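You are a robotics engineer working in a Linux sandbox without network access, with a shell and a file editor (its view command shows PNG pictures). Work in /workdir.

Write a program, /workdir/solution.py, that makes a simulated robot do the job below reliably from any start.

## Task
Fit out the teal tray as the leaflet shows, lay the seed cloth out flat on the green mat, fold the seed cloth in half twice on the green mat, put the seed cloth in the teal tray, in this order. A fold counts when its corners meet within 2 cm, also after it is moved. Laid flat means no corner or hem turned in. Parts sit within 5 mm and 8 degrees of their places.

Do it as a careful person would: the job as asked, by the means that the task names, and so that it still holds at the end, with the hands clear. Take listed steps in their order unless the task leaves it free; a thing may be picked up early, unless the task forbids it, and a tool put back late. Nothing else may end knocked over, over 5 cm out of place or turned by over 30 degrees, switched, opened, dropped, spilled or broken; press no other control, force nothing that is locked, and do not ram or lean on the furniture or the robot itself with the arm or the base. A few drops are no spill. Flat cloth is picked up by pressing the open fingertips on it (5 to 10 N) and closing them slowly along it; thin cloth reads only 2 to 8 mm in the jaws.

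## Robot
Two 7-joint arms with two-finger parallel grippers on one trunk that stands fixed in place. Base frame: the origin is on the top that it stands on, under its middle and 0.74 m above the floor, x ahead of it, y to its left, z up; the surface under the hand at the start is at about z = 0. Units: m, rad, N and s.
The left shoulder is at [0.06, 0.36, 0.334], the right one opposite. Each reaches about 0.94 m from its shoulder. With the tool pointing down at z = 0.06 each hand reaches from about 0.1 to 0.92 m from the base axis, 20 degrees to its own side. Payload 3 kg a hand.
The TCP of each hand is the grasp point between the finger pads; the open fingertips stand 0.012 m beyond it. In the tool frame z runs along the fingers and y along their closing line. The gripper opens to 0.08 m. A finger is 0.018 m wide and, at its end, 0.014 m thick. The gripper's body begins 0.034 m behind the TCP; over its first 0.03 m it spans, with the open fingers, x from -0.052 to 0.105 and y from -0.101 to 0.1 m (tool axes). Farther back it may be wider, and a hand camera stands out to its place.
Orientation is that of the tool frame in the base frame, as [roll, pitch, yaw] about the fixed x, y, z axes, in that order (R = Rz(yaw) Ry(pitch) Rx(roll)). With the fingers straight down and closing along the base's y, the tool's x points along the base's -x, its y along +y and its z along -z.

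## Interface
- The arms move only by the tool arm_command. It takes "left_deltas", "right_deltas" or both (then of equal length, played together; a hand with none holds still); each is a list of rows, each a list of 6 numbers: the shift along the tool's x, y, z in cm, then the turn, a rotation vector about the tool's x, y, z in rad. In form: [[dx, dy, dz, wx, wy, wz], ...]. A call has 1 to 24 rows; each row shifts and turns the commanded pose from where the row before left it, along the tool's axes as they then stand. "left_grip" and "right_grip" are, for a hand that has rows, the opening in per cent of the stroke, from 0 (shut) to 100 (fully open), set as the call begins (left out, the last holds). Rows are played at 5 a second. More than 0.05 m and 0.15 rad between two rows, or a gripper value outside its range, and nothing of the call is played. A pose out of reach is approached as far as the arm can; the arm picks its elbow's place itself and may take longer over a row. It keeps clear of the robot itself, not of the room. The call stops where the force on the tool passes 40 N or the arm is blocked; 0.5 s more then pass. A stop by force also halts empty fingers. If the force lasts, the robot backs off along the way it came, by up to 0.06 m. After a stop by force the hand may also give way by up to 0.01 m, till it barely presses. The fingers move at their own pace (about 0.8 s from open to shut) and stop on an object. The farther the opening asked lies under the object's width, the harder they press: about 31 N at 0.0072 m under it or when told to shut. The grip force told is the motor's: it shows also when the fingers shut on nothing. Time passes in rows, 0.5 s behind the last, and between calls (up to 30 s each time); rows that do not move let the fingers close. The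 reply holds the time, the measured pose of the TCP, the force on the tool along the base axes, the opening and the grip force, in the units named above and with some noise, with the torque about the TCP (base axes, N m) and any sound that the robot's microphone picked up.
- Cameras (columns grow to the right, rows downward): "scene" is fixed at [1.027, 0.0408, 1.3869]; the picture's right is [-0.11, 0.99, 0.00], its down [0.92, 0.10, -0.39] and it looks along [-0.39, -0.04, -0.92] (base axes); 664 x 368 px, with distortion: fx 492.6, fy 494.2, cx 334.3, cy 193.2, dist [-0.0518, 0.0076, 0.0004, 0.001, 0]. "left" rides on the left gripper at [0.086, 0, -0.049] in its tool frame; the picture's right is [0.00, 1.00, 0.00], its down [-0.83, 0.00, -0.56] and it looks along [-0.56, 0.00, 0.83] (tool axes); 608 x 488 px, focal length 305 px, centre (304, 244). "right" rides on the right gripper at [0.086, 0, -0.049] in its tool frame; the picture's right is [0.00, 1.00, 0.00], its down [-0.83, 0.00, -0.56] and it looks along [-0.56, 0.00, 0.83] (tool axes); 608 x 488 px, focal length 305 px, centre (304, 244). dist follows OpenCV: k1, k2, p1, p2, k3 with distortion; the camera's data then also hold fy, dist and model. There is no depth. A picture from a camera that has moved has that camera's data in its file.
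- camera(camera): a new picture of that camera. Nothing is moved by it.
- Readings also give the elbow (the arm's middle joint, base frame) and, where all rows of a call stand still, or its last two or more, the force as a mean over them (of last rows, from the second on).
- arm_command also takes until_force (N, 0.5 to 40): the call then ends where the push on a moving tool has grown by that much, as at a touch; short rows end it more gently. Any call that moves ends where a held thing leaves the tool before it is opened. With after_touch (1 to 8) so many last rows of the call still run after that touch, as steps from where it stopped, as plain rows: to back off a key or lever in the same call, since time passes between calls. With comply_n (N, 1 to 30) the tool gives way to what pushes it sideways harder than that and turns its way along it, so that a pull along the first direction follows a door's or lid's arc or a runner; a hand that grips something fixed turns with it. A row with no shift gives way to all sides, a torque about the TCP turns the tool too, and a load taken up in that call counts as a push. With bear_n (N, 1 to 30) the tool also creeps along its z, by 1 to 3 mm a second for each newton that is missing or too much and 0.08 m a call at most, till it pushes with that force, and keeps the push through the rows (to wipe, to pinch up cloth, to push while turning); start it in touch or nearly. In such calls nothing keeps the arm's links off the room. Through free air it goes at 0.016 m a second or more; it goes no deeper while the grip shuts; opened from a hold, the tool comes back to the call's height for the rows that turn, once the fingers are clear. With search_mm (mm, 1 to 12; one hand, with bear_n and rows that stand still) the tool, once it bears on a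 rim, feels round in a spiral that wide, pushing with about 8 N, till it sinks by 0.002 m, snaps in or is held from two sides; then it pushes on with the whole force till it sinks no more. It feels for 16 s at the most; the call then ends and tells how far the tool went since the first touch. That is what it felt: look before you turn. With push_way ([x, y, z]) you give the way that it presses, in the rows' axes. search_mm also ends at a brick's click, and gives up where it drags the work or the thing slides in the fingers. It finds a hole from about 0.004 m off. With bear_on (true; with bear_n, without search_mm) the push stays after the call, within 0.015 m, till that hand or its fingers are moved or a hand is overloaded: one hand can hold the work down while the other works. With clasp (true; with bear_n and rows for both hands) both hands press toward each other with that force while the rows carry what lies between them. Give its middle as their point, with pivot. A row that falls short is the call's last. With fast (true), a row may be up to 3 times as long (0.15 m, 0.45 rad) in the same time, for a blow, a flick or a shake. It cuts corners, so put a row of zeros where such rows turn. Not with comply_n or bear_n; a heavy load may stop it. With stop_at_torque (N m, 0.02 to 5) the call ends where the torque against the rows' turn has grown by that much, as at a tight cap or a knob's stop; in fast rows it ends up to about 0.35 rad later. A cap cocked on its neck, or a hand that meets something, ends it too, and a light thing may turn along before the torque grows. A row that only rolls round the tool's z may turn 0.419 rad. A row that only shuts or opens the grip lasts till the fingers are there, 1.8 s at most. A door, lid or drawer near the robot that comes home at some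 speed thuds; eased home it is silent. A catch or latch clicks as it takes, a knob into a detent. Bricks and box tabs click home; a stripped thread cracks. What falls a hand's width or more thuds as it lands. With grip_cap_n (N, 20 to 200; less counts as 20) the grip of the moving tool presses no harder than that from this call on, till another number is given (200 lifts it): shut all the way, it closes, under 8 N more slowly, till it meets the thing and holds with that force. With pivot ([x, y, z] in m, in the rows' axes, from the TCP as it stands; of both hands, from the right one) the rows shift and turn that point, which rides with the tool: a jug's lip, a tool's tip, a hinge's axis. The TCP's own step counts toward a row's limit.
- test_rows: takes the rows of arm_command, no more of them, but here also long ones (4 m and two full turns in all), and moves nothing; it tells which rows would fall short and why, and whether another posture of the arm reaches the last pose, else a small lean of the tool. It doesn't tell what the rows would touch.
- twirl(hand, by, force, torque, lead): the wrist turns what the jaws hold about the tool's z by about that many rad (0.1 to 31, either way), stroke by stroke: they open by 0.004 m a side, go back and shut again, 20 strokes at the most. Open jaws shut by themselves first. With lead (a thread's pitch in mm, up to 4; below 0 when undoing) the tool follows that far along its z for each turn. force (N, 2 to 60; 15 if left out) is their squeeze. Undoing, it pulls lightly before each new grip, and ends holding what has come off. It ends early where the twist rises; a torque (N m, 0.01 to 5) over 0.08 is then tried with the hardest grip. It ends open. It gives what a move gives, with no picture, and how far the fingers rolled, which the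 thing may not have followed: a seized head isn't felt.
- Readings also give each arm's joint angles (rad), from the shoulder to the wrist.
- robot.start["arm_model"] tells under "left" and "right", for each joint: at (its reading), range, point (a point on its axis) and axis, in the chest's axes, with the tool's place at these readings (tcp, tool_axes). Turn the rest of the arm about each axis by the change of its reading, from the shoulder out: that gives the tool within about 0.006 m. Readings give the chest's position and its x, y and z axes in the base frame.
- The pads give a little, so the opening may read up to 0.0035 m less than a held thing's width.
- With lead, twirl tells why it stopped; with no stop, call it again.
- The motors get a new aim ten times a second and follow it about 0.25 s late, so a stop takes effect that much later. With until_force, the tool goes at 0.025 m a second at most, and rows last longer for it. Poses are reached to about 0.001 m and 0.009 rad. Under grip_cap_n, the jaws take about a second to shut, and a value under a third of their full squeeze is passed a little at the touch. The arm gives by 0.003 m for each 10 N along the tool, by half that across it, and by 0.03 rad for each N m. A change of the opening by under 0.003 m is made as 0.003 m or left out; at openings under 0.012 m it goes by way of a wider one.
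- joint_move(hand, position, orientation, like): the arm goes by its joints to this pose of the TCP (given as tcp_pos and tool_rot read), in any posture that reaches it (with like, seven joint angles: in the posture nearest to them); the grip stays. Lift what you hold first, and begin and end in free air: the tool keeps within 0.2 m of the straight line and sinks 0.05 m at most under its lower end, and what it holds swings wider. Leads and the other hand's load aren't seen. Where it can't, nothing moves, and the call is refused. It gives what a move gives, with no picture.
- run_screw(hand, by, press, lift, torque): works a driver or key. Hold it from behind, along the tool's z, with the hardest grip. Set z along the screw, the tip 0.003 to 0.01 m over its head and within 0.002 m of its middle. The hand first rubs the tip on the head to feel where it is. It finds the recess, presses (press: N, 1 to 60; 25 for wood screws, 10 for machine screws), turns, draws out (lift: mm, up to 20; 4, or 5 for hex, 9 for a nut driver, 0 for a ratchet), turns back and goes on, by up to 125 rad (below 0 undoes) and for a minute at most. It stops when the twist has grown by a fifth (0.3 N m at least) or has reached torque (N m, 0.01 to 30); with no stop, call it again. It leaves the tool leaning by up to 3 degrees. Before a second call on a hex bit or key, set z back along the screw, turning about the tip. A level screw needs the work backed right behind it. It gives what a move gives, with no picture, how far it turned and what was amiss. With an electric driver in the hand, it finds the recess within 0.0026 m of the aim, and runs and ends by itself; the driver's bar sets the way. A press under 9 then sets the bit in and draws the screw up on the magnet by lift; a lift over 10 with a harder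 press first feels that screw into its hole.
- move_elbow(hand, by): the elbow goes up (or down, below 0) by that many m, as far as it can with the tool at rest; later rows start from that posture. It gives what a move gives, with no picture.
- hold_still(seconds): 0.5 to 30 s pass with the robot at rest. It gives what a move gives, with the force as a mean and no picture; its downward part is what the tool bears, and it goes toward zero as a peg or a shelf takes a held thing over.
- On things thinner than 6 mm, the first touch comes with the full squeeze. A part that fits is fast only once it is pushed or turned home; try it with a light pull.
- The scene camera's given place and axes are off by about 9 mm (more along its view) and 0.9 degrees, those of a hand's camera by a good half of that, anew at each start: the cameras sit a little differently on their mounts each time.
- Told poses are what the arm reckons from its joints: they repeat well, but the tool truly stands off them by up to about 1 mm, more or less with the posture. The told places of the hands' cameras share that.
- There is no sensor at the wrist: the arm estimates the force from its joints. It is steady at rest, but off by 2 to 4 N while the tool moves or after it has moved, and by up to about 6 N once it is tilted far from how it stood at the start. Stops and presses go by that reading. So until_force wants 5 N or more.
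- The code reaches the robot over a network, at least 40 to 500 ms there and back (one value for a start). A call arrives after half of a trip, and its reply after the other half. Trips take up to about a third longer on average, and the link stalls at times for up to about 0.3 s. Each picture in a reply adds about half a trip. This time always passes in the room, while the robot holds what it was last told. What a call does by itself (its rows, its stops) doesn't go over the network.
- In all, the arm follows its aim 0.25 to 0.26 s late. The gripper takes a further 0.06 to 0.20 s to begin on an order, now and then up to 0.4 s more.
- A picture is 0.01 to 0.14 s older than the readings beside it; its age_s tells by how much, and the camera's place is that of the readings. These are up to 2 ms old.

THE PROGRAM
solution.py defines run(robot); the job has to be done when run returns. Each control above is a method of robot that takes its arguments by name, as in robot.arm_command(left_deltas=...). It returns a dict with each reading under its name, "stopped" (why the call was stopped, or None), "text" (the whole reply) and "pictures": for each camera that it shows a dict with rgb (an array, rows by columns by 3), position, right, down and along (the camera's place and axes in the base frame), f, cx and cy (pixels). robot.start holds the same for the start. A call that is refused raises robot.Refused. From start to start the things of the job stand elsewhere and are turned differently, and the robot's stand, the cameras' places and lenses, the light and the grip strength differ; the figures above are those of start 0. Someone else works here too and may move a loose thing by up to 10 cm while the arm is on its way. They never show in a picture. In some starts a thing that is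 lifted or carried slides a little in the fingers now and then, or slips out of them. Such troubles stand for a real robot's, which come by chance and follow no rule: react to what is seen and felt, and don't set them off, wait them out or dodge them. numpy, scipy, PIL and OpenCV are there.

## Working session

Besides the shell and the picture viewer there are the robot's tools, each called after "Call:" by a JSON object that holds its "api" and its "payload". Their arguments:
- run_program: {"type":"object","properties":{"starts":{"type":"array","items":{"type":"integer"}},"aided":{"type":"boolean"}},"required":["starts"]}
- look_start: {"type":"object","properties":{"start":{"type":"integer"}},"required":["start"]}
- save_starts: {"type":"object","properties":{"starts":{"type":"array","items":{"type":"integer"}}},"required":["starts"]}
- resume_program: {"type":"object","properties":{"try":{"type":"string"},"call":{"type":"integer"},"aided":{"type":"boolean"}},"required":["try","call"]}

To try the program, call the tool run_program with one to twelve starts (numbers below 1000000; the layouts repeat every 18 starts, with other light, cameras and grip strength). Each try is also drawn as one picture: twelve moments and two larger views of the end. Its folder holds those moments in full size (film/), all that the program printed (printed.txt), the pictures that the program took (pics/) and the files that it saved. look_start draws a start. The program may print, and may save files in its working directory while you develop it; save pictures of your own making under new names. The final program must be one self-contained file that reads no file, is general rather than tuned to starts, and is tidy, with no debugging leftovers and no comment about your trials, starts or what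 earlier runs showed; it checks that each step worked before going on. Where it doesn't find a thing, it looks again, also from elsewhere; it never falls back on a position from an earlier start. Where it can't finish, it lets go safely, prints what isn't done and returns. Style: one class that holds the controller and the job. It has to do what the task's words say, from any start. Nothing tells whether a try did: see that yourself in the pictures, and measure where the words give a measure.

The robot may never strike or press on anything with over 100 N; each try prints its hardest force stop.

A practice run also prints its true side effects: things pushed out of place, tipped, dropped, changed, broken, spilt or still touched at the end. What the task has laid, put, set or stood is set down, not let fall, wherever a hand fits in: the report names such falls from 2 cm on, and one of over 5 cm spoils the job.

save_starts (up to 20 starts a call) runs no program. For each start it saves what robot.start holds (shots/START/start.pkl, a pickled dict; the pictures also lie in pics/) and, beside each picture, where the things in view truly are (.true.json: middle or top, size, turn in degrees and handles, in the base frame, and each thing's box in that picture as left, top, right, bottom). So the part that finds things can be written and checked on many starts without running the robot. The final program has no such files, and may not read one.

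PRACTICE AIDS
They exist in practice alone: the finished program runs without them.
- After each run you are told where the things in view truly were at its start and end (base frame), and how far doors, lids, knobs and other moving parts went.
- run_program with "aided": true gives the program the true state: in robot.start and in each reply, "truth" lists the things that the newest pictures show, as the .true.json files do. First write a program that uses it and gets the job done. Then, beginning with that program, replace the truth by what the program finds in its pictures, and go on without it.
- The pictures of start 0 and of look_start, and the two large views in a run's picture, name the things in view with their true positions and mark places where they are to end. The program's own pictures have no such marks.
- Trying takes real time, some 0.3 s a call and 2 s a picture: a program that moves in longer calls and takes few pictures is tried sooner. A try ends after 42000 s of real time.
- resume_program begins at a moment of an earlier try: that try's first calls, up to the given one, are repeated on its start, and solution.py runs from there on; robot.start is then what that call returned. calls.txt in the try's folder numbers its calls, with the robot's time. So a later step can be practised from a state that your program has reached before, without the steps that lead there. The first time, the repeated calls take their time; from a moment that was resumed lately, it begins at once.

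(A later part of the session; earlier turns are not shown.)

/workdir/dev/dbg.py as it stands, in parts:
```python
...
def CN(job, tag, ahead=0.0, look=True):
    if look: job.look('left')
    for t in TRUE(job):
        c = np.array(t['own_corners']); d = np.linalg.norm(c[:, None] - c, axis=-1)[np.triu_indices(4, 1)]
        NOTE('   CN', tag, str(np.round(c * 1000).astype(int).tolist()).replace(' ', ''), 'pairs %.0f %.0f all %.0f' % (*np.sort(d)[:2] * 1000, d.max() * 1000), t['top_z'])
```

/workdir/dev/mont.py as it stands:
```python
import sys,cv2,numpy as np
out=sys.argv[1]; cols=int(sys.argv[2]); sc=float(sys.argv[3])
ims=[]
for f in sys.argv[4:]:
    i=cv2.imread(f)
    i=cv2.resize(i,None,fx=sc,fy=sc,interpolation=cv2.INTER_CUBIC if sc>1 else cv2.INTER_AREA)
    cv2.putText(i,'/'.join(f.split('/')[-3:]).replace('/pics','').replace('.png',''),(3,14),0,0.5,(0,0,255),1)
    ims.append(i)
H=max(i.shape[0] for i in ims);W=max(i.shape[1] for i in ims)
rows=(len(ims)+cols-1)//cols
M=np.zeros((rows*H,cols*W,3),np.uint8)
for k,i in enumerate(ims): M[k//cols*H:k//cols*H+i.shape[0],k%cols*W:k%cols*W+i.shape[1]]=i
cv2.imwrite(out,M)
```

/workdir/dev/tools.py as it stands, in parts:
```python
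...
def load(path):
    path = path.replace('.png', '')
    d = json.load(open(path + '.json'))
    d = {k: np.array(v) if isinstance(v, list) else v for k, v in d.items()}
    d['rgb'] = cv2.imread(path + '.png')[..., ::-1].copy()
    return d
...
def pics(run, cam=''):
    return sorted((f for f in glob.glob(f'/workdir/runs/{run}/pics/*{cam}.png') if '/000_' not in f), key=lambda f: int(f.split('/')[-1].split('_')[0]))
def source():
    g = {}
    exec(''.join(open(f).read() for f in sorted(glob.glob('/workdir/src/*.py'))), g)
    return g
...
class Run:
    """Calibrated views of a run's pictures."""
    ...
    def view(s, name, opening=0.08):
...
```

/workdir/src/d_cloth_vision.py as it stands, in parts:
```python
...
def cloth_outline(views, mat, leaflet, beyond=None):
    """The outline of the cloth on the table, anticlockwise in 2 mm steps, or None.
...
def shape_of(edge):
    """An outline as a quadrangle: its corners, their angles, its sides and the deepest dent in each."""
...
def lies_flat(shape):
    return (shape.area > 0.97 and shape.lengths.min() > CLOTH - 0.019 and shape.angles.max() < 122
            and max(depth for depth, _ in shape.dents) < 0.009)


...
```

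```bash
cd /workdir && cat > dev/t_edge.py <<'P'
import sys; sys.path.insert(0,'/workdir/dev')
from tools import *
g=source(); g['NOTE']=print; globals().update({k:v for k,v in g.items() if not k.startswith('__')})
for run in sys.argv[1:]:
    R=Run(run,g); P=pics(run)[6:]; d=pickle.load(open(f'/workdir/runs/{run}/show_01.pkl','rb'))
    out=[]
    for a,b in zip(P,P[1:]):
        if 'left' in a and 'right' in b:
            V=[R.view(a),R.view(b)]
            if V[0].tcp[2]<0.3: continue
            e=cloth_outline(V,R.mat,d['leaflet']); s=shape_of(e)
            if s.area>0.8 and e[:,0].max()>0.7: print(a[-13:],round(s.area,3),np.round(s.lengths*1000),np.round(s.angles),np.round([1000*x for x,_ in s.dents]),lies_flat(s))
P
python3 dev/t_edge.py 051_start3 051_start0 051_start13
```

```text
/116_left.png 0.985 [307. 298. 310. 309.] [ 91. 111. 111. 104.] [1. 0. 0. 1.] True
/158_left.png 0.981 [311. 303. 305. 297.] [ 96. 109.  87. 108.] [0. 0. 2. 0.] True
/172_left.png 0.983 [302. 311. 304. 306.] [107.  95. 106.  86.] [2. 1. 0. 2.] True
/184_left.png 0.979 [298. 312. 303. 306.] [107.  93. 107.  87.] [3. 0. 0. 2.] True
/196_left.png 0.972 [298. 312. 303. 301.] [109.  95. 105.  89.] [1. 1. 0. 1.] True
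/208_left.png 0.98 [310. 309. 304. 298.] [ 94. 110.  90. 108.] [0. 0. 1. 1.] True
/225_left.png 0.913 [279. 308. 295. 313.] [ 99.  99. 101.  97.] [ 0.  8.  0. -0.] False
/237_left.png 0.915 [280. 309. 292. 312.] [ 99. 100. 102. 100.] [0. 7. 0. 0.] False
/249_left.png 0.918 [280. 307. 297. 312.] [ 98. 103.  95.  97.] [0. 8. 0. 0.] False
/261_left.png 0.992 [309. 306. 303. 314.] [ 99. 102. 101. 102.] [ 0.  0.  0. -0.] True
/272_left.png 0.991 [310. 306. 301. 312.] [100. 106. 102. 104.] [0. 0. 0. 0.] True
/284_left.png 0.989 [305. 310. 301. 313.] [ 98. 105.  99.  98.] [0. 0. 1. 0.] True
/296_left.png 0.987 [302. 310. 303. 313.] [ 98. 104. 100.  96.] [1. 0. 0. 0.] True
/105_left.png 0.996 [303. 301. 317. 308.] [ 99. 120. 103. 101.] [0. 2. 3. 1.] True
/118_left.png 0.994 [310. 300. 318. 307.] [100. 100. 105.  93.] [0. 4. 1. 3.] True
/132_left.png 0.994 [312. 298. 317. 311.] [ 99. 102. 109.  88.] [0. 4. 5. 0.] True
/145_left.png 0.993 [312. 296. 318. 308.] [ 97.  98. 106.  98.] [0. 4. 2. 1.] True
/163_left.png 0.897 [301. 276. 311. 284.] [114.  86.  97.  97.] [ 3.  0.  0. -0.] False
/175_left.png 0.892 [301. 277. 312. 295.] [91. 85. 96. 94.] [10.  1.  0.  3.] False
/188_left.png 0.904 [301. 277. 311. 305.] [ 84.  86.  97. 102.] [12.  1.  0. -0.] False
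/253_left.png 0.991 [300. 313. 304. 307.] [ 96. 105.  95. 105.] [0. 0. 0. 0.] True
/264_left.png 1.006 [311. 309. 309. 308.] [ 98. 106. 102. 107.] [0. 0. 0. 0.] True
/108_left.png 0.955 [304. 299. 291. 309.] [108.  97. 136. 102.] [ 1.  0.  0. -0.] False
/121_left.png 0.963 [302. 294. 302. 311.] [105. 103. 124.  96.] [2. 1. 0. 0.] False
/135_left.png 0.967 [304. 293. 306. 309.] [106. 104. 124.  99.] [1. 2. 0. 0.] False
/148_left.png 0.971 [306. 293. 306. 309.] [108. 105. 124. 103.] [1. 2. 0. 0.] False
/160_left.png 0.972 [306. 291. 308. 310.] [105. 107. 125. 102.] [1. 2. 0. 0.] False
/177_left.png 0.912 [281. 307. 293. 308.] [ 98. 105.  99. 106.] [ 0.  6.  0. -0.] False
/189_left.png 0.995 [310. 303. 306. 308.] [ 99. 122. 100. 102.] [0. 0. 0. 0.] True
/201_left.png 0.991 [312. 304. 305. 309.] [ 98.  99. 104. 105.] [0. 2. 0. 0.] True
```

Call:
{"api": "run_program", "payload": {"starts": [0,1,2,3,4,5,7,9,11,12,13,14], "aided": true}}

```text
start 0: the program ran to its end; ended at 455 s after 286 calls; force stops 0; side effects: none; picture: runs/052_start0/film.png
truly, at the start (base frame, m): teal tray middle [0.513, 0.325, 0.016], turned 94.0 degrees; bamboo lath middle [0.463, -0.451, 0.012], turned 130.0 degrees; bamboo lath middle [0.539, -0.345, 0.022], turned 89.0 degrees; bamboo lath middle [0.54, -0.291, 0.022], turned 89.0 degrees; bamboo lath middle [0.484, -0.207, 0.01], turned -92.0 degrees; seed cloth middle [0.461, -0.041, 0.025], its own corners [[0.562, -0.03, 0.008], [0.491, -0.025, 0.001], [0.372, -0.034, 0.001], [0.482, -0.079, 0.03]], 14% lying open; green mat top [0.51, 0.005, 0.0], turned 90.0 degrees; teal tray top [0.519, 0.325, 0.016], turned 94.0 degrees; parts board middle [0.51, -0.318, 0.014], turned 89.0 degrees; leaflet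 middle [0.202, 0.034, 0.133], turned 77.0 degrees
truly, at the end (base frame, m): teal tray middle [0.513, 0.325, 0.016], turned 94.0 degrees; bamboo lath middle [0.463, -0.451, 0.012], turned 130.0 degrees; bamboo lath middle [0.539, -0.345, 0.022], turned 89.0 degrees; bamboo lath middle [0.54, -0.291, 0.022], turned 89.0 degrees; bamboo lath middle [0.484, -0.207, 0.01], turned -92.0 degrees; white seed label middle [0.371, -0.285, 0.049], turned 89.0 degrees; seed cloth middle [0.532, 0.321, 0.012], its own corners [[0.605, 0.248, 0.016], [0.604, 0.248, 0.013], [0.603, 0.262, 0.026], [0.606, 0.25, 0.03]], 25% lying open; green mat top [0.51, 0.005, 0.0], turned 90.0 degrees; teal tray top [0.519, 0.325, 0.016], turned 94.0 degrees; parts board middle [0.51, -0.318, 0.014], turned 89.0 degrees

start 1: the program ran to its end; ended at 850 s after 414 calls; force stops 0; side effects: none; picture: runs/052_start1/film.png
truly, at the start (base frame, m): teal tray middle [0.537, 0.33, 0.016], turned 84.0 degrees; bamboo lath middle [0.475, -0.436, 0.006], turned -90.0 degrees; bamboo lath middle [0.56, -0.337, 0.022], turned 90.0 degrees; bamboo lath middle [0.56, -0.283, 0.022], turned 90.0 degrees; bamboo lath middle [0.457, -0.2, 0.01], turned 90.0 degrees; white seed label middle [0.391, -0.28, 0.049], turned 90.0 degrees; seed cloth middle [0.449, -0.056, 0.022], its own corners [[0.538, -0.081, 0.011], [0.474, -0.035, 0.001], [0.375, -0.03, 0.001], [0.477, -0.103, 0.001]], 15% lying open; green mat top [0.51, 0.005, 0.0], turned 90.0 degrees; teal tray top [0.544, 0.33, 0.016], turned 84.0 degrees; parts board middle [0.53, -0.31, 0.014], turned 90.0 degrees
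truly, at the end (base frame, m): teal tray middle [0.537, 0.33, 0.016], turned 84.0 degrees; bamboo lath middle [0.475, -0.436, 0.006], turned -90.0 degrees; bamboo lath middle [0.56, -0.337, 0.022], turned 90.0 degrees; bamboo lath middle [0.56, -0.283, 0.022], turned 90.0 degrees; bamboo lath middle [0.457, -0.2, 0.01], turned 90.0 degrees; white seed label middle [0.391, -0.28, 0.049], turned 90.0 degrees; seed cloth middle [0.531, -0.005, 0.003], its own corners [[0.688, 0.148, 0.006], [0.644, -0.135, 0.017], [0.371, -0.103, 0.002], [0.392, 0.142, 0.02]], 87% lying open; green mat top [0.51, 0.005, 0.0], turned 90.0 degrees; teal tray top [0.544, 0.33, 0.016], turned 84.0 degrees; leaflet middle [0.187, -0.035, 0.133], turned 99.0 degrees; parts board middle [0.53, -0.31, 0.014], turned 90.0 degrees
the cloth would not lie flat

start 2: the program ran to its end; ended at 431 s after 223 calls; force stops 0; side effects: none; picture: runs/052_start2/film.png
truly, at the start (base frame, m): teal tray middle [0.536, 0.38, 0.016], turned 88.0 degrees; bamboo lath middle [0.459, -0.391, 0.006], turned -82.0 degrees; bamboo lath middle [0.56, -0.287, 0.022], turned 90.0 degrees; bamboo lath middle [0.56, -0.233, 0.022], turned 90.0 degrees; bamboo lath middle [0.537, -0.169, 0.022], turned -90.0 degrees; white seed label middle [0.391, -0.23, 0.049], turned 90.0 degrees; seed cloth middle [0.506, 0.066, 0.024], its own corners [[0.611, 0.073, 0.005], [0.519, 0.092, 0.001], [0.425, 0.088, 0.001], [0.503, 0.024, 0.001]], 16% lying open; green mat top [0.51, 0.055, 0.0], turned 90.0 degrees; teal tray top [0.542, 0.38, 0.016], turned 88.0 degrees; parts board middle [0.53, -0.26, 0.014], turned 90.0 degrees
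truly, at the end (base frame, m): teal tray middle [0.536, 0.38, 0.016], turned 88.0 degrees; bamboo lath middle [0.459, -0.391, 0.006], turned -82.0 degrees; bamboo lath middle [0.56, -0.287, 0.022], turned 90.0 degrees; bamboo lath middle [0.56, -0.233, 0.022], turned 90.0 degrees; bamboo lath middle [0.537, -0.169, 0.022], turned -90.0 degrees; white seed label middle [0.391, -0.23, 0.049], turned 90.0 degrees; seed cloth middle [0.556, 0.373, 0.011], its own corners [[0.628, 0.294, 0.018], [0.594, 0.284, 0.005], [0.608, 0.312, 0.029], [0.61, 0.293, 0.02]], 25% lying open; green mat top [0.51, 0.055, 0.0], turned 90.0 degrees; teal tray top [0.542, 0.38, 0.016], turned 88.0 degrees; parts board middle [0.53, -0.26, 0.014], turned 90.0 degrees

start 3: the program ran to its end; ended at 250 s after 158 calls; force stops 0; side effects: none; picture: runs/052_start3/film.png
truly, at the start (base frame, m): teal tray middle [0.552, 0.326, 0.016], turned 78.0 degrees; bamboo lath middle [0.406, -0.376, 0.018], turned 65.0 degrees; bamboo lath middle [0.549, -0.34, 0.022], turned 79.0 degrees; bamboo lath middle [0.559, -0.287, 0.022], turned 79.0 degrees; bamboo lath middle [0.586, -0.208, 0.015], turned -88.0 degrees; white seed label middle [0.393, -0.252, 0.049], turned 79.0 degrees; seed cloth middle [0.453, -0.013, 0.026], its own corners [[0.55, 0.013, 0.021], [0.487, 0.009, 0.001], [0.355, -0.012, 0.001], [0.481, -0.047, 0.016]], 15% lying open; green mat top [0.51, 0.005, 0.0], turned 90.0 degrees; teal tray top [0.559, 0.324, 0.016], turned 78.0 degrees; parts board middle [0.524, -0.308, 0.014], turned 79.0 degrees
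truly, at the end (base frame, m): teal tray middle [0.552, 0.326, 0.016], turned 78.0 degrees; bamboo lath middle [0.406, -0.376, 0.018], turned 65.0 degrees; bamboo lath middle [0.549, -0.34, 0.022], turned 79.0 degrees; bamboo lath middle [0.559, -0.287, 0.022], turned 79.0 degrees; bamboo lath middle [0.586, -0.208, 0.015], turned -88.0 degrees; white seed label middle [0.393, -0.252, 0.049], turned 79.0 degrees; seed cloth middle [0.573, 0.313, 0.011], its own corners [[0.65, 0.253, 0.029], [0.626, 0.223, 0.005], [0.625, 0.221, 0.014], [0.64, 0.238, 0.026]], 27% lying open; green mat top [0.51, 0.005, 0.0], turned 90.0 degrees; teal tray top [0.559, 0.324, 0.016], turned 78.0 degrees; parts board middle [0.524, -0.308, 0.014], turned 79.0 degrees

start 4: the program ran to its end; ended at 292 s after 147 calls; force stops 0; side effects: none; picture: runs/052_start4/film.png
truly, at the start (base frame, m): teal tray middle [0.522, 0.372, 0.016], turned 94.0 degrees; bamboo lath middle [0.356, -0.233, 0.006], turned 4.0 degrees; bamboo lath middle [0.56, -0.287, 0.022], turned 90.0 degrees; bamboo lath middle [0.56, -0.233, 0.022], turned 90.0 degrees; bamboo lath middle [0.577, -0.146, 0.012], turned 175.0 degrees; white seed label middle [0.391, -0.23, 0.049], turned 90.0 degrees; seed cloth middle [0.447, 0.104, 0.026], its own corners [[0.55, 0.122, 0.013], [0.466, 0.117, 0.001], [0.357, 0.12, 0.001], [0.464, 0.063, 0.04]], 15% lying open; green mat top [0.51, 0.055, 0.0], turned 90.0 degrees; teal tray top [0.528, 0.372, 0.016], turned 94.0 degrees; parts board middle [0.53, -0.26, 0.014], turned 90.0 degrees
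truly, at the end (base frame, m): teal tray middle [0.522, 0.372, 0.016], turned 94.0 degrees; bamboo lath middle [0.356, -0.233, 0.006], turned 4.0 degrees; bamboo lath middle [0.56, -0.287, 0.022], turned 90.0 degrees; bamboo lath middle [0.56, -0.233, 0.022], turned 90.0 degrees; bamboo lath middle [0.577, -0.146, 0.012], turned 175.0 degrees; white seed label middle [0.391, -0.23, 0.049], turned 90.0 degrees; seed cloth middle [0.538, 0.373, 0.015], its own corners [[0.614, 0.303, 0.014], [0.601, 0.324, 0.027], [0.61, 0.295, 0.022], [0.618, 0.303, 0.018]], 25% lying open; green mat top [0.51, 0.055, 0.0], turned 90.0 degrees; teal tray top [0.528, 0.372, 0.016], turned 94.0 degrees; parts board middle [0.53, -0.26, 0.014], turned 90.0 degrees

start 5: the program ran to its end; ended at 198 s after 133 calls; force stops 0; side effects: none; picture: runs/052_start5/film.png
truly, at the start (base frame, m): teal tray middle [0.509, 0.225, 0.016], turned 83.0 degrees; bamboo lath middle [0.424, -0.535, 0.011], turned 61.0 degrees; bamboo lath middle [0.519, -0.441, 0.022], turned 84.0 degrees; bamboo lath middle [0.525, -0.387, 0.022], turned 84.0 degrees; bamboo lath middle [0.422, -0.312, 0.019], turned -98.0 degrees; white seed label middle [0.357, -0.366, 0.049], turned 84.0 degrees; seed cloth middle [0.474, -0.092, 0.021], its own corners [[0.575, -0.084, 0.012], [0.502, -0.07, 0.001], [0.387, -0.08, 0.001], [0.489, -0.13, 0.001]], 17% lying open; green mat top [0.51, -0.095, 0.0], turned 90.0 degrees; teal tray top [0.515, 0.224, 0.016], turned 83.0 degrees; parts board middle [0.492, -0.411, 0.014], turned 84.0 degrees
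truly, at the end (base frame, m): teal tray middle [0.509, 0.225, 0.016], turned 83.0 degrees; bamboo lath middle [0.424, -0.535, 0.011], turned 61.0 degrees; bamboo lath middle [0.519, -0.441, 0.022], turned 84.0 degrees; bamboo lath middle [0.525, -0.387, 0.022], turned 84.0 degrees; bamboo lath middle [0.422, -0.312, 0.019], turned -98.0 degrees; white seed label middle [0.357, -0.366, 0.049], turned 84.0 degrees; seed cloth middle [0.521, 0.223, 0.011], its own corners [[0.584, 0.148, 0.014], [0.573, 0.136, 0.005], [0.576, 0.132, 0.007], [0.577, 0.135, 0.014]], 25% lying open; green mat top [0.51, -0.095, 0.0], turned 90.0 degrees; teal tray top [0.515, 0.224, 0.016], turned 83.0 degrees; parts board middle [0.492, -0.411, 0.014], turned 84.0 degrees

start 7: the program ran to its end; ended at 262 s after 152 calls; force stops 0; side effects: none; picture: runs/052_start7/film.png
truly, at the start (base frame, m): teal tray middle [0.508, 0.233, 0.016], turned 88.0 degrees; bamboo lath middle [0.456, -0.515, 0.018], turned 108.0 degrees; bamboo lath middle [0.548, -0.435, 0.022], turned 89.0 degrees; bamboo lath middle [0.549, -0.381, 0.022], turned 89.0 degrees; bamboo lath middle [0.512, -0.314, 0.022], turned 94.0 degrees; white seed label middle [0.381, -0.374, 0.049], turned 89.0 degrees; seed cloth middle [0.515, -0.073, 0.024], its own corners [[0.618, -0.055, 0.026], [0.548, -0.05, 0.001], [0.447, -0.044, 0.001], [0.551, -0.106, 0.001]], 15% lying open; green mat top [0.51, -0.095, 0.0], turned 90.0 degrees; teal tray top [0.515, 0.232, 0.016], turned 88.0 degrees; parts board middle [0.519, -0.408, 0.014], turned 89.0 degrees; leaflet middle [0.195, -0.077, 0.133], turned 90.0 degrees
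truly, at the end (base frame, m): teal tray middle [0.508, 0.233, 0.016], turned 88.0 degrees; bamboo lath middle [0.456, -0.515, 0.018], turned 108.0 degrees; bamboo lath middle [0.548, -0.435, 0.022], turned 89.0 degrees; bamboo lath middle [0.549, -0.381, 0.022], turned 89.0 degrees; bamboo lath middle [0.512, -0.314, 0.022], turned 94.0 degrees; white seed label middle [0.381, -0.374, 0.049], turned 89.0 degrees; seed cloth middle [0.524, 0.224, 0.013], its own corners [[0.587, 0.148, 0.023], [0.592, 0.146, 0.011], [0.559, 0.131, 0.005], [0.582, 0.165, 0.031]], 25% lying open; green mat top [0.51, -0.095, 0.0], turned 90.0 degrees; teal tray top [0.515, 0.232, 0.016], turned 88.0 degrees; parts board middle [0.519, -0.408, 0.014], turned 89.0 degrees

start 9: the program ran to its end; ended at 263 s after 168 calls; force stops 0; side effects: none; picture: runs/052_start9/film.png
truly, at the start (base frame, m): teal tray middle [0.514, 0.329, 0.016], turned 95.0 degrees; bamboo lath middle [0.581, -0.47, 0.011], turned -138.0 degrees; bamboo lath middle [0.539, -0.342, 0.022], turned 90.0 degrees; bamboo lath middle [0.539, -0.288, 0.022], turned 90.0 degrees; bamboo lath middle [0.509, -0.213, 0.016], turned 76.0 degrees; white seed label middle [0.37, -0.286, 0.049], turned 90.0 degrees; seed cloth middle [0.452, -0.017, 0.021], its own corners [[0.558, -0.043, 0.018], [0.473, -0.025, 0.001], [0.359, -0.014, 0.001], [0.484, -0.042, 0.034]], 17% lying open; green mat top [0.51, 0.005, 0.0], turned 90.0 degrees; teal tray top [0.521, 0.33, 0.016], turned 95.0 degrees; parts board middle [0.509, -0.315, 0.014], turned 90.0 degrees; leaflet middle [0.163, -0.013, 0.133], turned 91.0 degrees
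truly, at the end (base frame, m): teal tray middle [0.514, 0.329, 0.016], turned 95.0 degrees; bamboo lath middle [0.581, -0.47, 0.011], turned -138.0 degrees; bamboo lath middle [0.539, -0.342, 0.022], turned 90.0 degrees; bamboo lath middle [0.539, -0.288, 0.022], turned 90.0 degrees; bamboo lath middle [0.509, -0.213, 0.016], turned 76.0 degrees; white seed label middle [0.37, -0.286, 0.049], turned 90.0 degrees; seed cloth middle [0.531, 0.325, 0.012], its own corners [[0.608, 0.256, 0.011], [0.602, 0.251, 0.005], [0.612, 0.274, 0.028], [0.608, 0.256, 0.018]], 24% lying open; green mat top [0.51, 0.005, 0.0], turned 90.0 degrees; teal tray top [0.521, 0.33, 0.016], turned 95.0 degrees; parts board middle [0.509, -0.315, 0.014], turned 90.0 degrees

start 11: the program ran to its end; ended at 449 s after 246 calls; force stops 0; side effects: none; picture: runs/052_start11/film.png
truly, at the start (base frame, m): teal tray middle [0.529, 0.371, 0.016], turned 83.0 degrees; bamboo lath middle [0.586, -0.407, 0.006], turned -100.0 degrees; bamboo lath middle [0.56, -0.287, 0.022], turned 90.0 degrees; bamboo lath middle [0.56, -0.233, 0.022], turned 90.0 degrees; bamboo lath middle [0.56, -0.179, 0.022], turned 90.0 degrees; white seed label middle [0.391, -0.23, 0.049], turned 90.0 degrees; seed cloth middle [0.515, 0.068, 0.025], its own corners [[0.613, 0.069, 0.009], [0.547, 0.085, 0.001], [0.436, 0.126, 0.001], [0.526, 0.015, 0.001]], 16% lying open; green mat top [0.51, 0.055, 0.0], turned 90.0 degrees; teal tray top [0.536, 0.371, 0.016], turned 83.0 degrees; parts board middle [0.53, -0.26, 0.014], turned 90.0 degrees
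truly, at the end (base frame, m): teal tray middle [0.529, 0.371, 0.016], turned 83.0 degrees; bamboo lath middle [0.586, -0.407, 0.006], turned -100.0 degrees; bamboo lath middle [0.56, -0.287, 0.022], turned 90.0 degrees; bamboo lath middle [0.56, -0.233, 0.022], turned 90.0 degrees; bamboo lath middle [0.56, -0.179, 0.022], turned 90.0 degrees; white seed label middle [0.391, -0.23, 0.049], turned 90.0 degrees; seed cloth middle [0.544, 0.357, 0.014], its own corners [[0.593, 0.252, 0.024], [0.612, 0.281, 0.009], [0.609, 0.277, 0.016], [0.601, 0.311, 0.021]], 25% lying open; green mat top [0.51, 0.055, 0.0], turned 90.0 degrees; teal tray top [0.536, 0.371, 0.016], turned 83.0 degrees; parts board middle [0.53, -0.26, 0.014], turned 90.0 degrees

start 12: the program ran to its end; ended at 330 s after 176 calls; force stops 0; side effects: none; picture: runs/052_start12/film.png
truly, at the start (base frame, m): teal tray middle [0.536, 0.227, 0.016], turned 79.0 degrees; bamboo lath middle [0.569, -0.535, 0.015], turned 63.0 degrees; bamboo lath middle [0.556, -0.444, 0.022], turned 91.0 degrees; bamboo lath middle [0.555, -0.39, 0.022], turned 91.0 degrees; bamboo lath middle [0.612, -0.336, 0.022], turned 86.0 degrees; white seed label middle [0.386, -0.39, 0.049], turned 91.0 degrees; seed cloth middle [0.513, -0.054, 0.021], its own corners [[0.611, -0.07, 0.013], [0.545, -0.035, 0.001], [0.427, -0.02, 0.001], [0.536, -0.104, 0.001]], 15% lying open; green mat top [0.51, -0.095, 0.0], turned 90.0 degrees; teal tray top [0.542, 0.225, 0.016], turned 79.0 degrees; parts board middle [0.526, -0.417, 0.014], turned 91.0 degrees; leaflet middle [0.208, -0.085, 0.133], turned 83.0 degrees
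truly, at the end (base frame, m): teal tray middle [0.538, 0.232, 0.016], turned 79.0 degrees; bamboo lath middle [0.569, -0.535, 0.015], turned 63.0 degrees; bamboo lath middle [0.556, -0.444, 0.022], turned 91.0 degrees; bamboo lath middle [0.555, -0.39, 0.022], turned 91.0 degrees; bamboo lath middle [0.612, -0.336, 0.022], turned 86.0 degrees; white seed label middle [0.386, -0.39, 0.049], turned 91.0 degrees; seed cloth middle [0.528, -0.084, 0.002], its own corners [[0.679, -0.24, 0.001], [0.392, -0.234, 0.018], [0.39, 0.071, 0.018], [0.68, 0.071, 0.015]], 97% lying open; green mat top [0.51, -0.095, 0.0], turned 90.0 degrees; teal tray top [0.545, 0.231, 0.016], turned 79.0 degrees; leaflet middle [0.208, -0.085, 0.133], turned 83.0 degrees; parts board middle [0.526, -0.417, 0.014], turned 91.0 degrees
the cloth would not lie flat

start 13: the program ran to its end; ended at 419 s after 250 calls; force stops 0; side effects: none; picture: runs/052_start13/film.png
truly, at the start (base frame, m): teal tray middle [0.535, 0.322, 0.016], turned 94.0 degrees; bamboo lath middle [0.502, -0.472, 0.01], turned -58.0 degrees; bamboo lath middle [0.55, -0.338, 0.022], turned 80.0 degrees; bamboo lath middle [0.56, -0.284, 0.022], turned 80.0 degrees; bamboo lath middle [0.569, -0.231, 0.022], turned 80.0 degrees; white seed label middle [0.394, -0.251, 0.049], turned 80.0 degrees; seed cloth middle [0.49, -0.059, 0.021], its own corners [[0.587, -0.042, 0.018], [0.52, -0.035, 0.001], [0.401, -0.048, 0.001], [0.523, -0.089, 0.001]], 16% lying open; green mat top [0.51, 0.005, 0.0], turned 90.0 degrees; teal tray top [0.542, 0.322, 0.016], turned 94.0 degrees; parts board middle [0.525, -0.306, 0.014], turned 80.0 degrees; leaflet middle [0.202, 0.021, 0.133], turned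 93.0 degrees
truly, at the end (base frame, m): teal tray middle [0.535, 0.322, 0.016], turned 94.0 degrees; bamboo lath middle [0.502, -0.472, 0.01], turned -58.0 degrees; bamboo lath middle [0.55, -0.338, 0.022], turned 80.0 degrees; bamboo lath middle [0.56, -0.284, 0.022], turned 80.0 degrees; bamboo lath middle [0.569, -0.231, 0.022], turned 80.0 degrees; white seed label middle [0.394, -0.251, 0.049], turned 80.0 degrees; seed cloth middle [0.552, 0.319, 0.011], its own corners [[0.622, 0.254, 0.021], [0.623, 0.245, 0.011], [0.627, 0.245, 0.014], [0.624, 0.242, 0.019]], 26% lying open; green mat top [0.51, 0.005, 0.0], turned 90.0 degrees; teal tray top [0.542, 0.322, 0.016], turned 94.0 degrees; parts board middle [0.525, -0.306, 0.014], turned 80.0 degrees

start 14: the program ran to its end; ended at 803 s after 460 calls; force stops 0; side effects: none; picture: runs/052_start14/film.png
truly, at the start (base frame, m): teal tray middle [0.507, 0.321, 0.016], turned 87.0 degrees; bamboo lath middle [0.511, -0.497, 0.011], turned 165.0 degrees; bamboo lath middle [0.546, -0.349, 0.022], turned 88.0 degrees; bamboo lath middle [0.548, -0.295, 0.022], turned 88.0 degrees; bamboo lath middle [0.549, -0.241, 0.022], turned 88.0 degrees; seed cloth middle [0.446, 0.018, 0.025], its own corners [[0.547, 0.01, 0.008], [0.459, 0.01, 0.001], [0.386, 0.028, 0.001], [0.476, -0.001, 0.039]], 16% lying open; green mat top [0.51, 0.005, 0.0], turned 90.0 degrees; teal tray top [0.514, 0.321, 0.016], turned 87.0 degrees; parts board middle [0.517, -0.321, 0.014], turned 88.0 degrees; leaflet middle [0.194, -0.019, 0.133], turned 93.0 degrees
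truly, at the end (base frame, m): teal tray middle [0.507, 0.321, 0.016], turned 87.0 degrees; bamboo lath middle [0.511, -0.497, 0.011], turned 165.0 degrees; bamboo lath middle [0.546, -0.349, 0.022], turned 88.0 degrees; bamboo lath middle [0.548, -0.295, 0.022], turned 88.0 degrees; bamboo lath middle [0.549, -0.241, 0.022], turned 88.0 degrees; white seed label middle [0.379, -0.286, 0.049], turned 88.0 degrees; seed cloth middle [0.523, 0.314, 0.012], its own corners [[0.582, 0.232, 0.005], [0.584, 0.245, 0.009], [0.595, 0.229, 0.022], [0.591, 0.244, 0.026]], 26% lying open; green mat top [0.51, 0.005, 0.0], turned 90.0 degrees; teal tray top [0.514, 0.321, 0.016], turned 87.0 degrees; parts board middle [0.517, -0.321, 0.014], turned 88.0 degrees
```

```bash
cd /workdir && cat > dev/sum.sh <<'E'
#!/bin/bash
cd /workdir; n=${1:-$(ls -d runs/* | tail -1 | sed 's/runs.//; s/_.*//')}
for d in runs/${n}_*; do echo "== $d: $(grep '^show' $d/log.txt | sed 's/show [0-9]* //; s/ *area / /; s/ open.*//; s/sweep /s/' | tr '\n' ' ' | tr -s ' ')"; grep -E "TROUBLE|CN (${2:-FOLDED|END})|slip |FORCE" $d/log.txt | cut -c1-150; done
E
dev/sum.sh 052 'FOLDED|END|open|swept'; fs=""; for s in 0 2 3 4 5 7 9 11 13 14; do d=runs/052_start$s; l=($(ls $d/show_*.png)); n=${#l[@]}; fs="$fs ${l[$((n-3))]} ${l[$((n-2))]}"; done; python3 dev/mont.py v/a.png 6 0.56 $fs; python3 dev/mont.py v/b.png 4 1 runs/052_start*/snap_02.png
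```

```text
== runs/052_start0:  0.12 0.24 0.54 s0.92 s0.93 s0.93 s0.94 s0.95 0.95 s0.95 s0.95 s0.96 s0.96 s0.97 0.97 s0.87 s0.88 FLAT 0.98 fold 0.98 fold 0.50 stack 0.25 end 
   CN FOLDED [[614,-153,5],[614,-147,5],[612,166,1],[615,163,2]] pairs 4 6 all 319 0.012
   CN open [[614,-147,6],[615,-142,5],[614,-81,11],[618,-144,21]] pairs 5 16 all 66 0.034
   CN swept [[617,-146,4],[617,-141,3],[619,-136,18],[621,-142,19]] pairs 5 6 all 17 0.021
   CN swept [[617,-143,2],[617,-138,2],[619,-134,15],[622,-140,16]] pairs 5 7 all 16 0.02
   CN FOLDED [[617,-143,2],[617,-138,2],[619,-134,15],[622,-140,16]] pairs 5 7 all 16 0.02
   CN END [[605,248,16],[604,248,13],[603,262,26],[606,250,30]] pairs 3 13 all 19 0.035
== runs/052_start1:  0.12 0.26 0.41 0.60 0.81 0.79 s0.85 s0.85 0.84 s0.84 s0.84 s0.84 s0.84 0.83 s0.84 s0.87 s0.87 s0.87 s0.87 0.87 s0.84 s0.84 s0.84 s0.84 0.84 s0.82 s0.84 s0.87 s0.87 s0.88 s0.88 0.88 
TROUBLE the cloth would not lie flat
== runs/052_start11:  0.13 0.25 0.35 0.35 0.68 0.55 s0.91 s0.94 s0.95 s0.96 s0.95 0.98 FLAT 1.01 fold 1.01 fold 0.51 stack 0.26 end 
   CN FOLDED [[610,-99,2],[616,-97,1],[619,217,2],[615,213,1]] pairs 6 6 all 316 0.013
   CN open [[610,-93,2],[616,-91,1],[606,-100,20],[598,-60,14]] pairs 6 20 all 41 0.052
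   CN swept [[609,-95,1],[615,-93,1],[609,-103,11],[601,-67,16]] pairs 6 13 all 37 0.051
   CN swept [[610,-91,1],[617,-89,1],[611,-99,8],[603,-68,13]] pairs 7 11 all 32 0.051
   CN FOLDED [[610,-91,1],[617,-89,1],[611,-99,8],[603,-68,13]] pairs 7 11 all 32 0.051
   CN END [[593,252,24],[612,281,9],[609,277,16],[601,311,21]] pairs 9 31 all 60 0.044
== runs/052_start12:  0.13 0.31 0.56 0.62 0.61 0.42 0.36 0.45 0.73 0.36 0.59 
TROUBLE the cloth would not lie flat
== runs/052_start13:  0.13 0.29 0.84 0.47 0.78 s0.97 s0.98 s0.98 s0.99 s0.99 0.99 s0.90 FLAT 1.00 fold 1.00 fold 0.50 stack 0.25 end 
   CN FOLDED [[612,167,1],[612,-144,2],[617,-150,4],[616,162,2]] pairs 6 8 all 317 0.018
   CN open [[600,-142,24],[613,-141,4],[618,-144,6],[609,-149,21]] pairs 6 12 all 26 0.039
   CN swept [[608,-146,13],[613,-142,3],[618,-144,6],[613,-151,13]] pairs 6 7 all 13 0.033
   CN swept [[610,-145,12],[614,-142,3],[619,-144,6],[614,-150,12]] pairs 6 6 all 12 0.033
   CN FOLDED [[610,-145,12],[614,-142,3],[619,-144,6],[614,-150,12]] pairs 6 6 all 12 0.033
   CN END [[622,254,21],[623,245,11],[627,245,14],[624,242,19]] pairs 5 7 all 13 0.032
== runs/052_start14:  0.14 0.33 0.56 s0.85 s0.85 s0.87 s0.90 s0.90 s0.90 0.90 s0.88 s0.87 s0.88 s0.88 0.88 s0.89 s0.90 s0.89 s0.90 0.89 s0.88 s0.88 s0.88 s0.89 0.88 s0.87 s0.88 s0.88 s0.89 s0.90 s0.99 FLAT 1.00 fold 1.00 fold 0.48 stack 0.27 end 
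   CN FOLDED [[602,-122,1],[613,-143,22],[606,162,2],[585,161,1]] pairs 21 32 all 306 0.023
   CN open [[603,-146,1],[610,-140,11],[626,-138,28],[585,-126,40]] pairs 14 23 all 47 0.04
   CN swept [[603,-145,1],[611,-143,4],[627,-147,16],[599,-146,22]] pairs 9 20 all 29 0.043
   CN swept [[603,-143,1],[611,-140,1],[630,-148,5],[610,-142,19]] pairs 9 18 all 28 0.03
   CN FOLDED [[603,-143,1],[611,-140,1],[630,-148,5],[610,-142,19]] pairs 9 18 all 28 0.03
   CN END [[582,232,5],[584,245,9],[595,229,22],[591,244,26]] pairs 14 16 all 26 0.041
== runs/052_start2:  0.14 0.29 0.36 s0.82 s0.91 s0.92 s0.92 s0.92 s0.92 0.93 FLAT 0.98 fold 0.98 fold 0.48 stack 0.25 end 
   CN FOLDED [[616,-95,2],[580,-99,1],[584,216,1],[587,219,5]] pairs 6 36 all 318 0.024
   CN open [[618,-93,7],[581,-96,1],[608,-77,31],[595,-97,21]] pairs 24 26 all 45 0.031
   CN swept [[618,-91,7],[582,-93,1],[608,-76,29],[597,-96,17]] pairs 22 24 all 42 0.029
   CN swept [[620,-88,4],[583,-90,1],[602,-80,21],[599,-95,13]] pairs 17 21 all 37 0.021
   CN FOLDED [[620,-88,4],[583,-90,1],[602,-80,21],[599,-95,13]] pairs 17 21 all 37 0.021
   CN END [[628,294,18],[594,284,5],[608,312,29],[610,293,20]] pairs 18 21 all 39 0.031
== runs/052_start3:  0.12 0.37 0.57 s0.98 s0.99 FLAT 0.99 fold 0.99 fold 0.51 stack 0.27 end 
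   CN FOLDED [[610,163,1],[596,-137,1],[601,-163,1],[617,151,4]] pairs 14 26 all 326 0.015
   CN open [[610,-125,20],[599,-127,1],[605,-153,2],[597,-145,7]] pairs 12 19 all 34 0.035
   CN swept [[620,-125,15],[600,-126,1],[606,-152,2],[621,-136,7]] pairs 14 22 all 33 0.023
   CN swept [[624,-130,11],[601,-125,1],[607,-151,2],[623,-135,7]] pairs 6 23 all 28 0.016
   CN FOLDED [[624,-130,11],[601,-125,1],[607,-151,2],[623,-135,7]] pairs 6 23 all 28 0.016
   CN END [[650,253,29],[626,223,5],[625,221,14],[640,238,26]] pairs 9 18 all 45 0.031
== runs/052_start4:  0.12 0.19 0.66 FLAT 1.00 fold 1.00 fold 0.94 fold 0.51 stack 0.25 end 
   CN FOLDED [[392,-91,1],[401,218,15],[667,241,1],[705,-73,1]] pairs 267 309 all 431 0.026
   CN FOLDED [[610,-96,1],[598,216,1],[599,221,2],[617,-95,2]] pairs 5 7 all 317 0.015
   CN open [[609,-93,1],[588,-70,22],[608,-90,28],[615,-92,3]] pairs 6 26 all 40 0.041
   CN swept [[609,-91,1],[596,-69,23],[611,-100,6],[615,-90,2]] pairs 6 10 all 38 0.037
   CN swept [[610,-89,1],[607,-71,16],[612,-98,8],[616,-88,2]] pairs 6 12 all 29 0.037
   CN FOLDED [[610,-89,1],[607,-71,16],[612,-98,8],[616,-88,2]] pairs 6 12 all 29 0.037
   CN END [[614,303,14],[601,324,27],[610,295,22],[618,303,18]] pairs 6 12 all 31 0.051
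== runs/052_start5:  0.15 0.37 s0.97 FLAT 0.99 fold 0.99 fold 0.51 stack 0.26 end 
   CN FOLDED [[582,65,1],[612,-246,1],[617,-252,2],[613,59,1]] pairs 8 32 all 319 0.018
   CN open [[615,-240,13],[612,-245,1],[617,-250,3],[617,-246,12]] pairs 6 7 all 14 0.02
   CN swept [[616,-237,11],[613,-242,1],[618,-247,3],[618,-243,10]] pairs 6 7 all 13 0.018
   CN swept [[618,-234,10],[614,-240,1],[619,-246,3],[620,-241,10]] pairs 7 8 all 14 0.016
   CN FOLDED [[618,-234,10],[614,-240,1],[619,-246,3],[620,-241,10]] pairs 7 8 all 14 0.016
   CN END [[584,148,14],[573,136,5],[576,132,7],[577,135,14]] pairs 5 8 all 19 0.037
== runs/052_start7:  0.12 0.23 0.56 0.70 FLAT 1.01 fold 1.01 fold 0.51 stack 0.25 end 
   CN FOLDED [[617,59,1],[612,-253,1],[578,-253,1],[584,62,1]] pairs 33 34 all 316 0.015
   CN open [[612,-251,16],[615,-249,1],[578,-249,1],[604,-239,29]] pairs 15 19 all 39 0.048
   CN swept [[613,-250,11],[615,-246,1],[578,-246,1],[608,-236,27]] pairs 11 22 all 41 0.027
   CN swept [[614,-247,10],[616,-242,1],[579,-243,1],[602,-236,26]] pairs 10 23 all 37 0.026
   CN FOLDED [[614,-247,10],[616,-242,1],[579,-243,1],[602,-236,26]] pairs 10 23 all 37 0.026
   CN END [[587,148,23],[592,146,11],[559,131,5],[582,165,31]] pairs 13 19 all 49 0.044
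== runs/052_start9:  0.15 0.30 0.79 s1.00 s1.00 s0.99 FLAT 0.98 fold 0.98 fold 0.51 stack 0.26 end 
   CN FOLDED [[615,-151,2],[609,-151,1],[613,166,1],[617,157,4]] pairs 6 10 all 317 0.015
   CN open [[617,-148,1],[610,-148,1],[615,-148,17],[617,-148,15]] pairs 3 7 all 17 0.019
   CN swept [[618,-146,1],[612,-146,1],[617,-145,17],[619,-145,14]] pairs 4 6 all 17 0.018
   CN swept [[620,-143,1],[613,-143,1],[619,-142,16],[621,-143,13]] pairs 4 7 all 16 0.017
   CN FOLDED [[620,-143,1],[613,-143,1],[619,-142,16],[621,-143,13]] pairs 4 7 all 16 0.017
   CN END [[608,256,11],[602,251,5],[612,274,28],[608,256,18]] pairs 7 10 all 34 0.034
```

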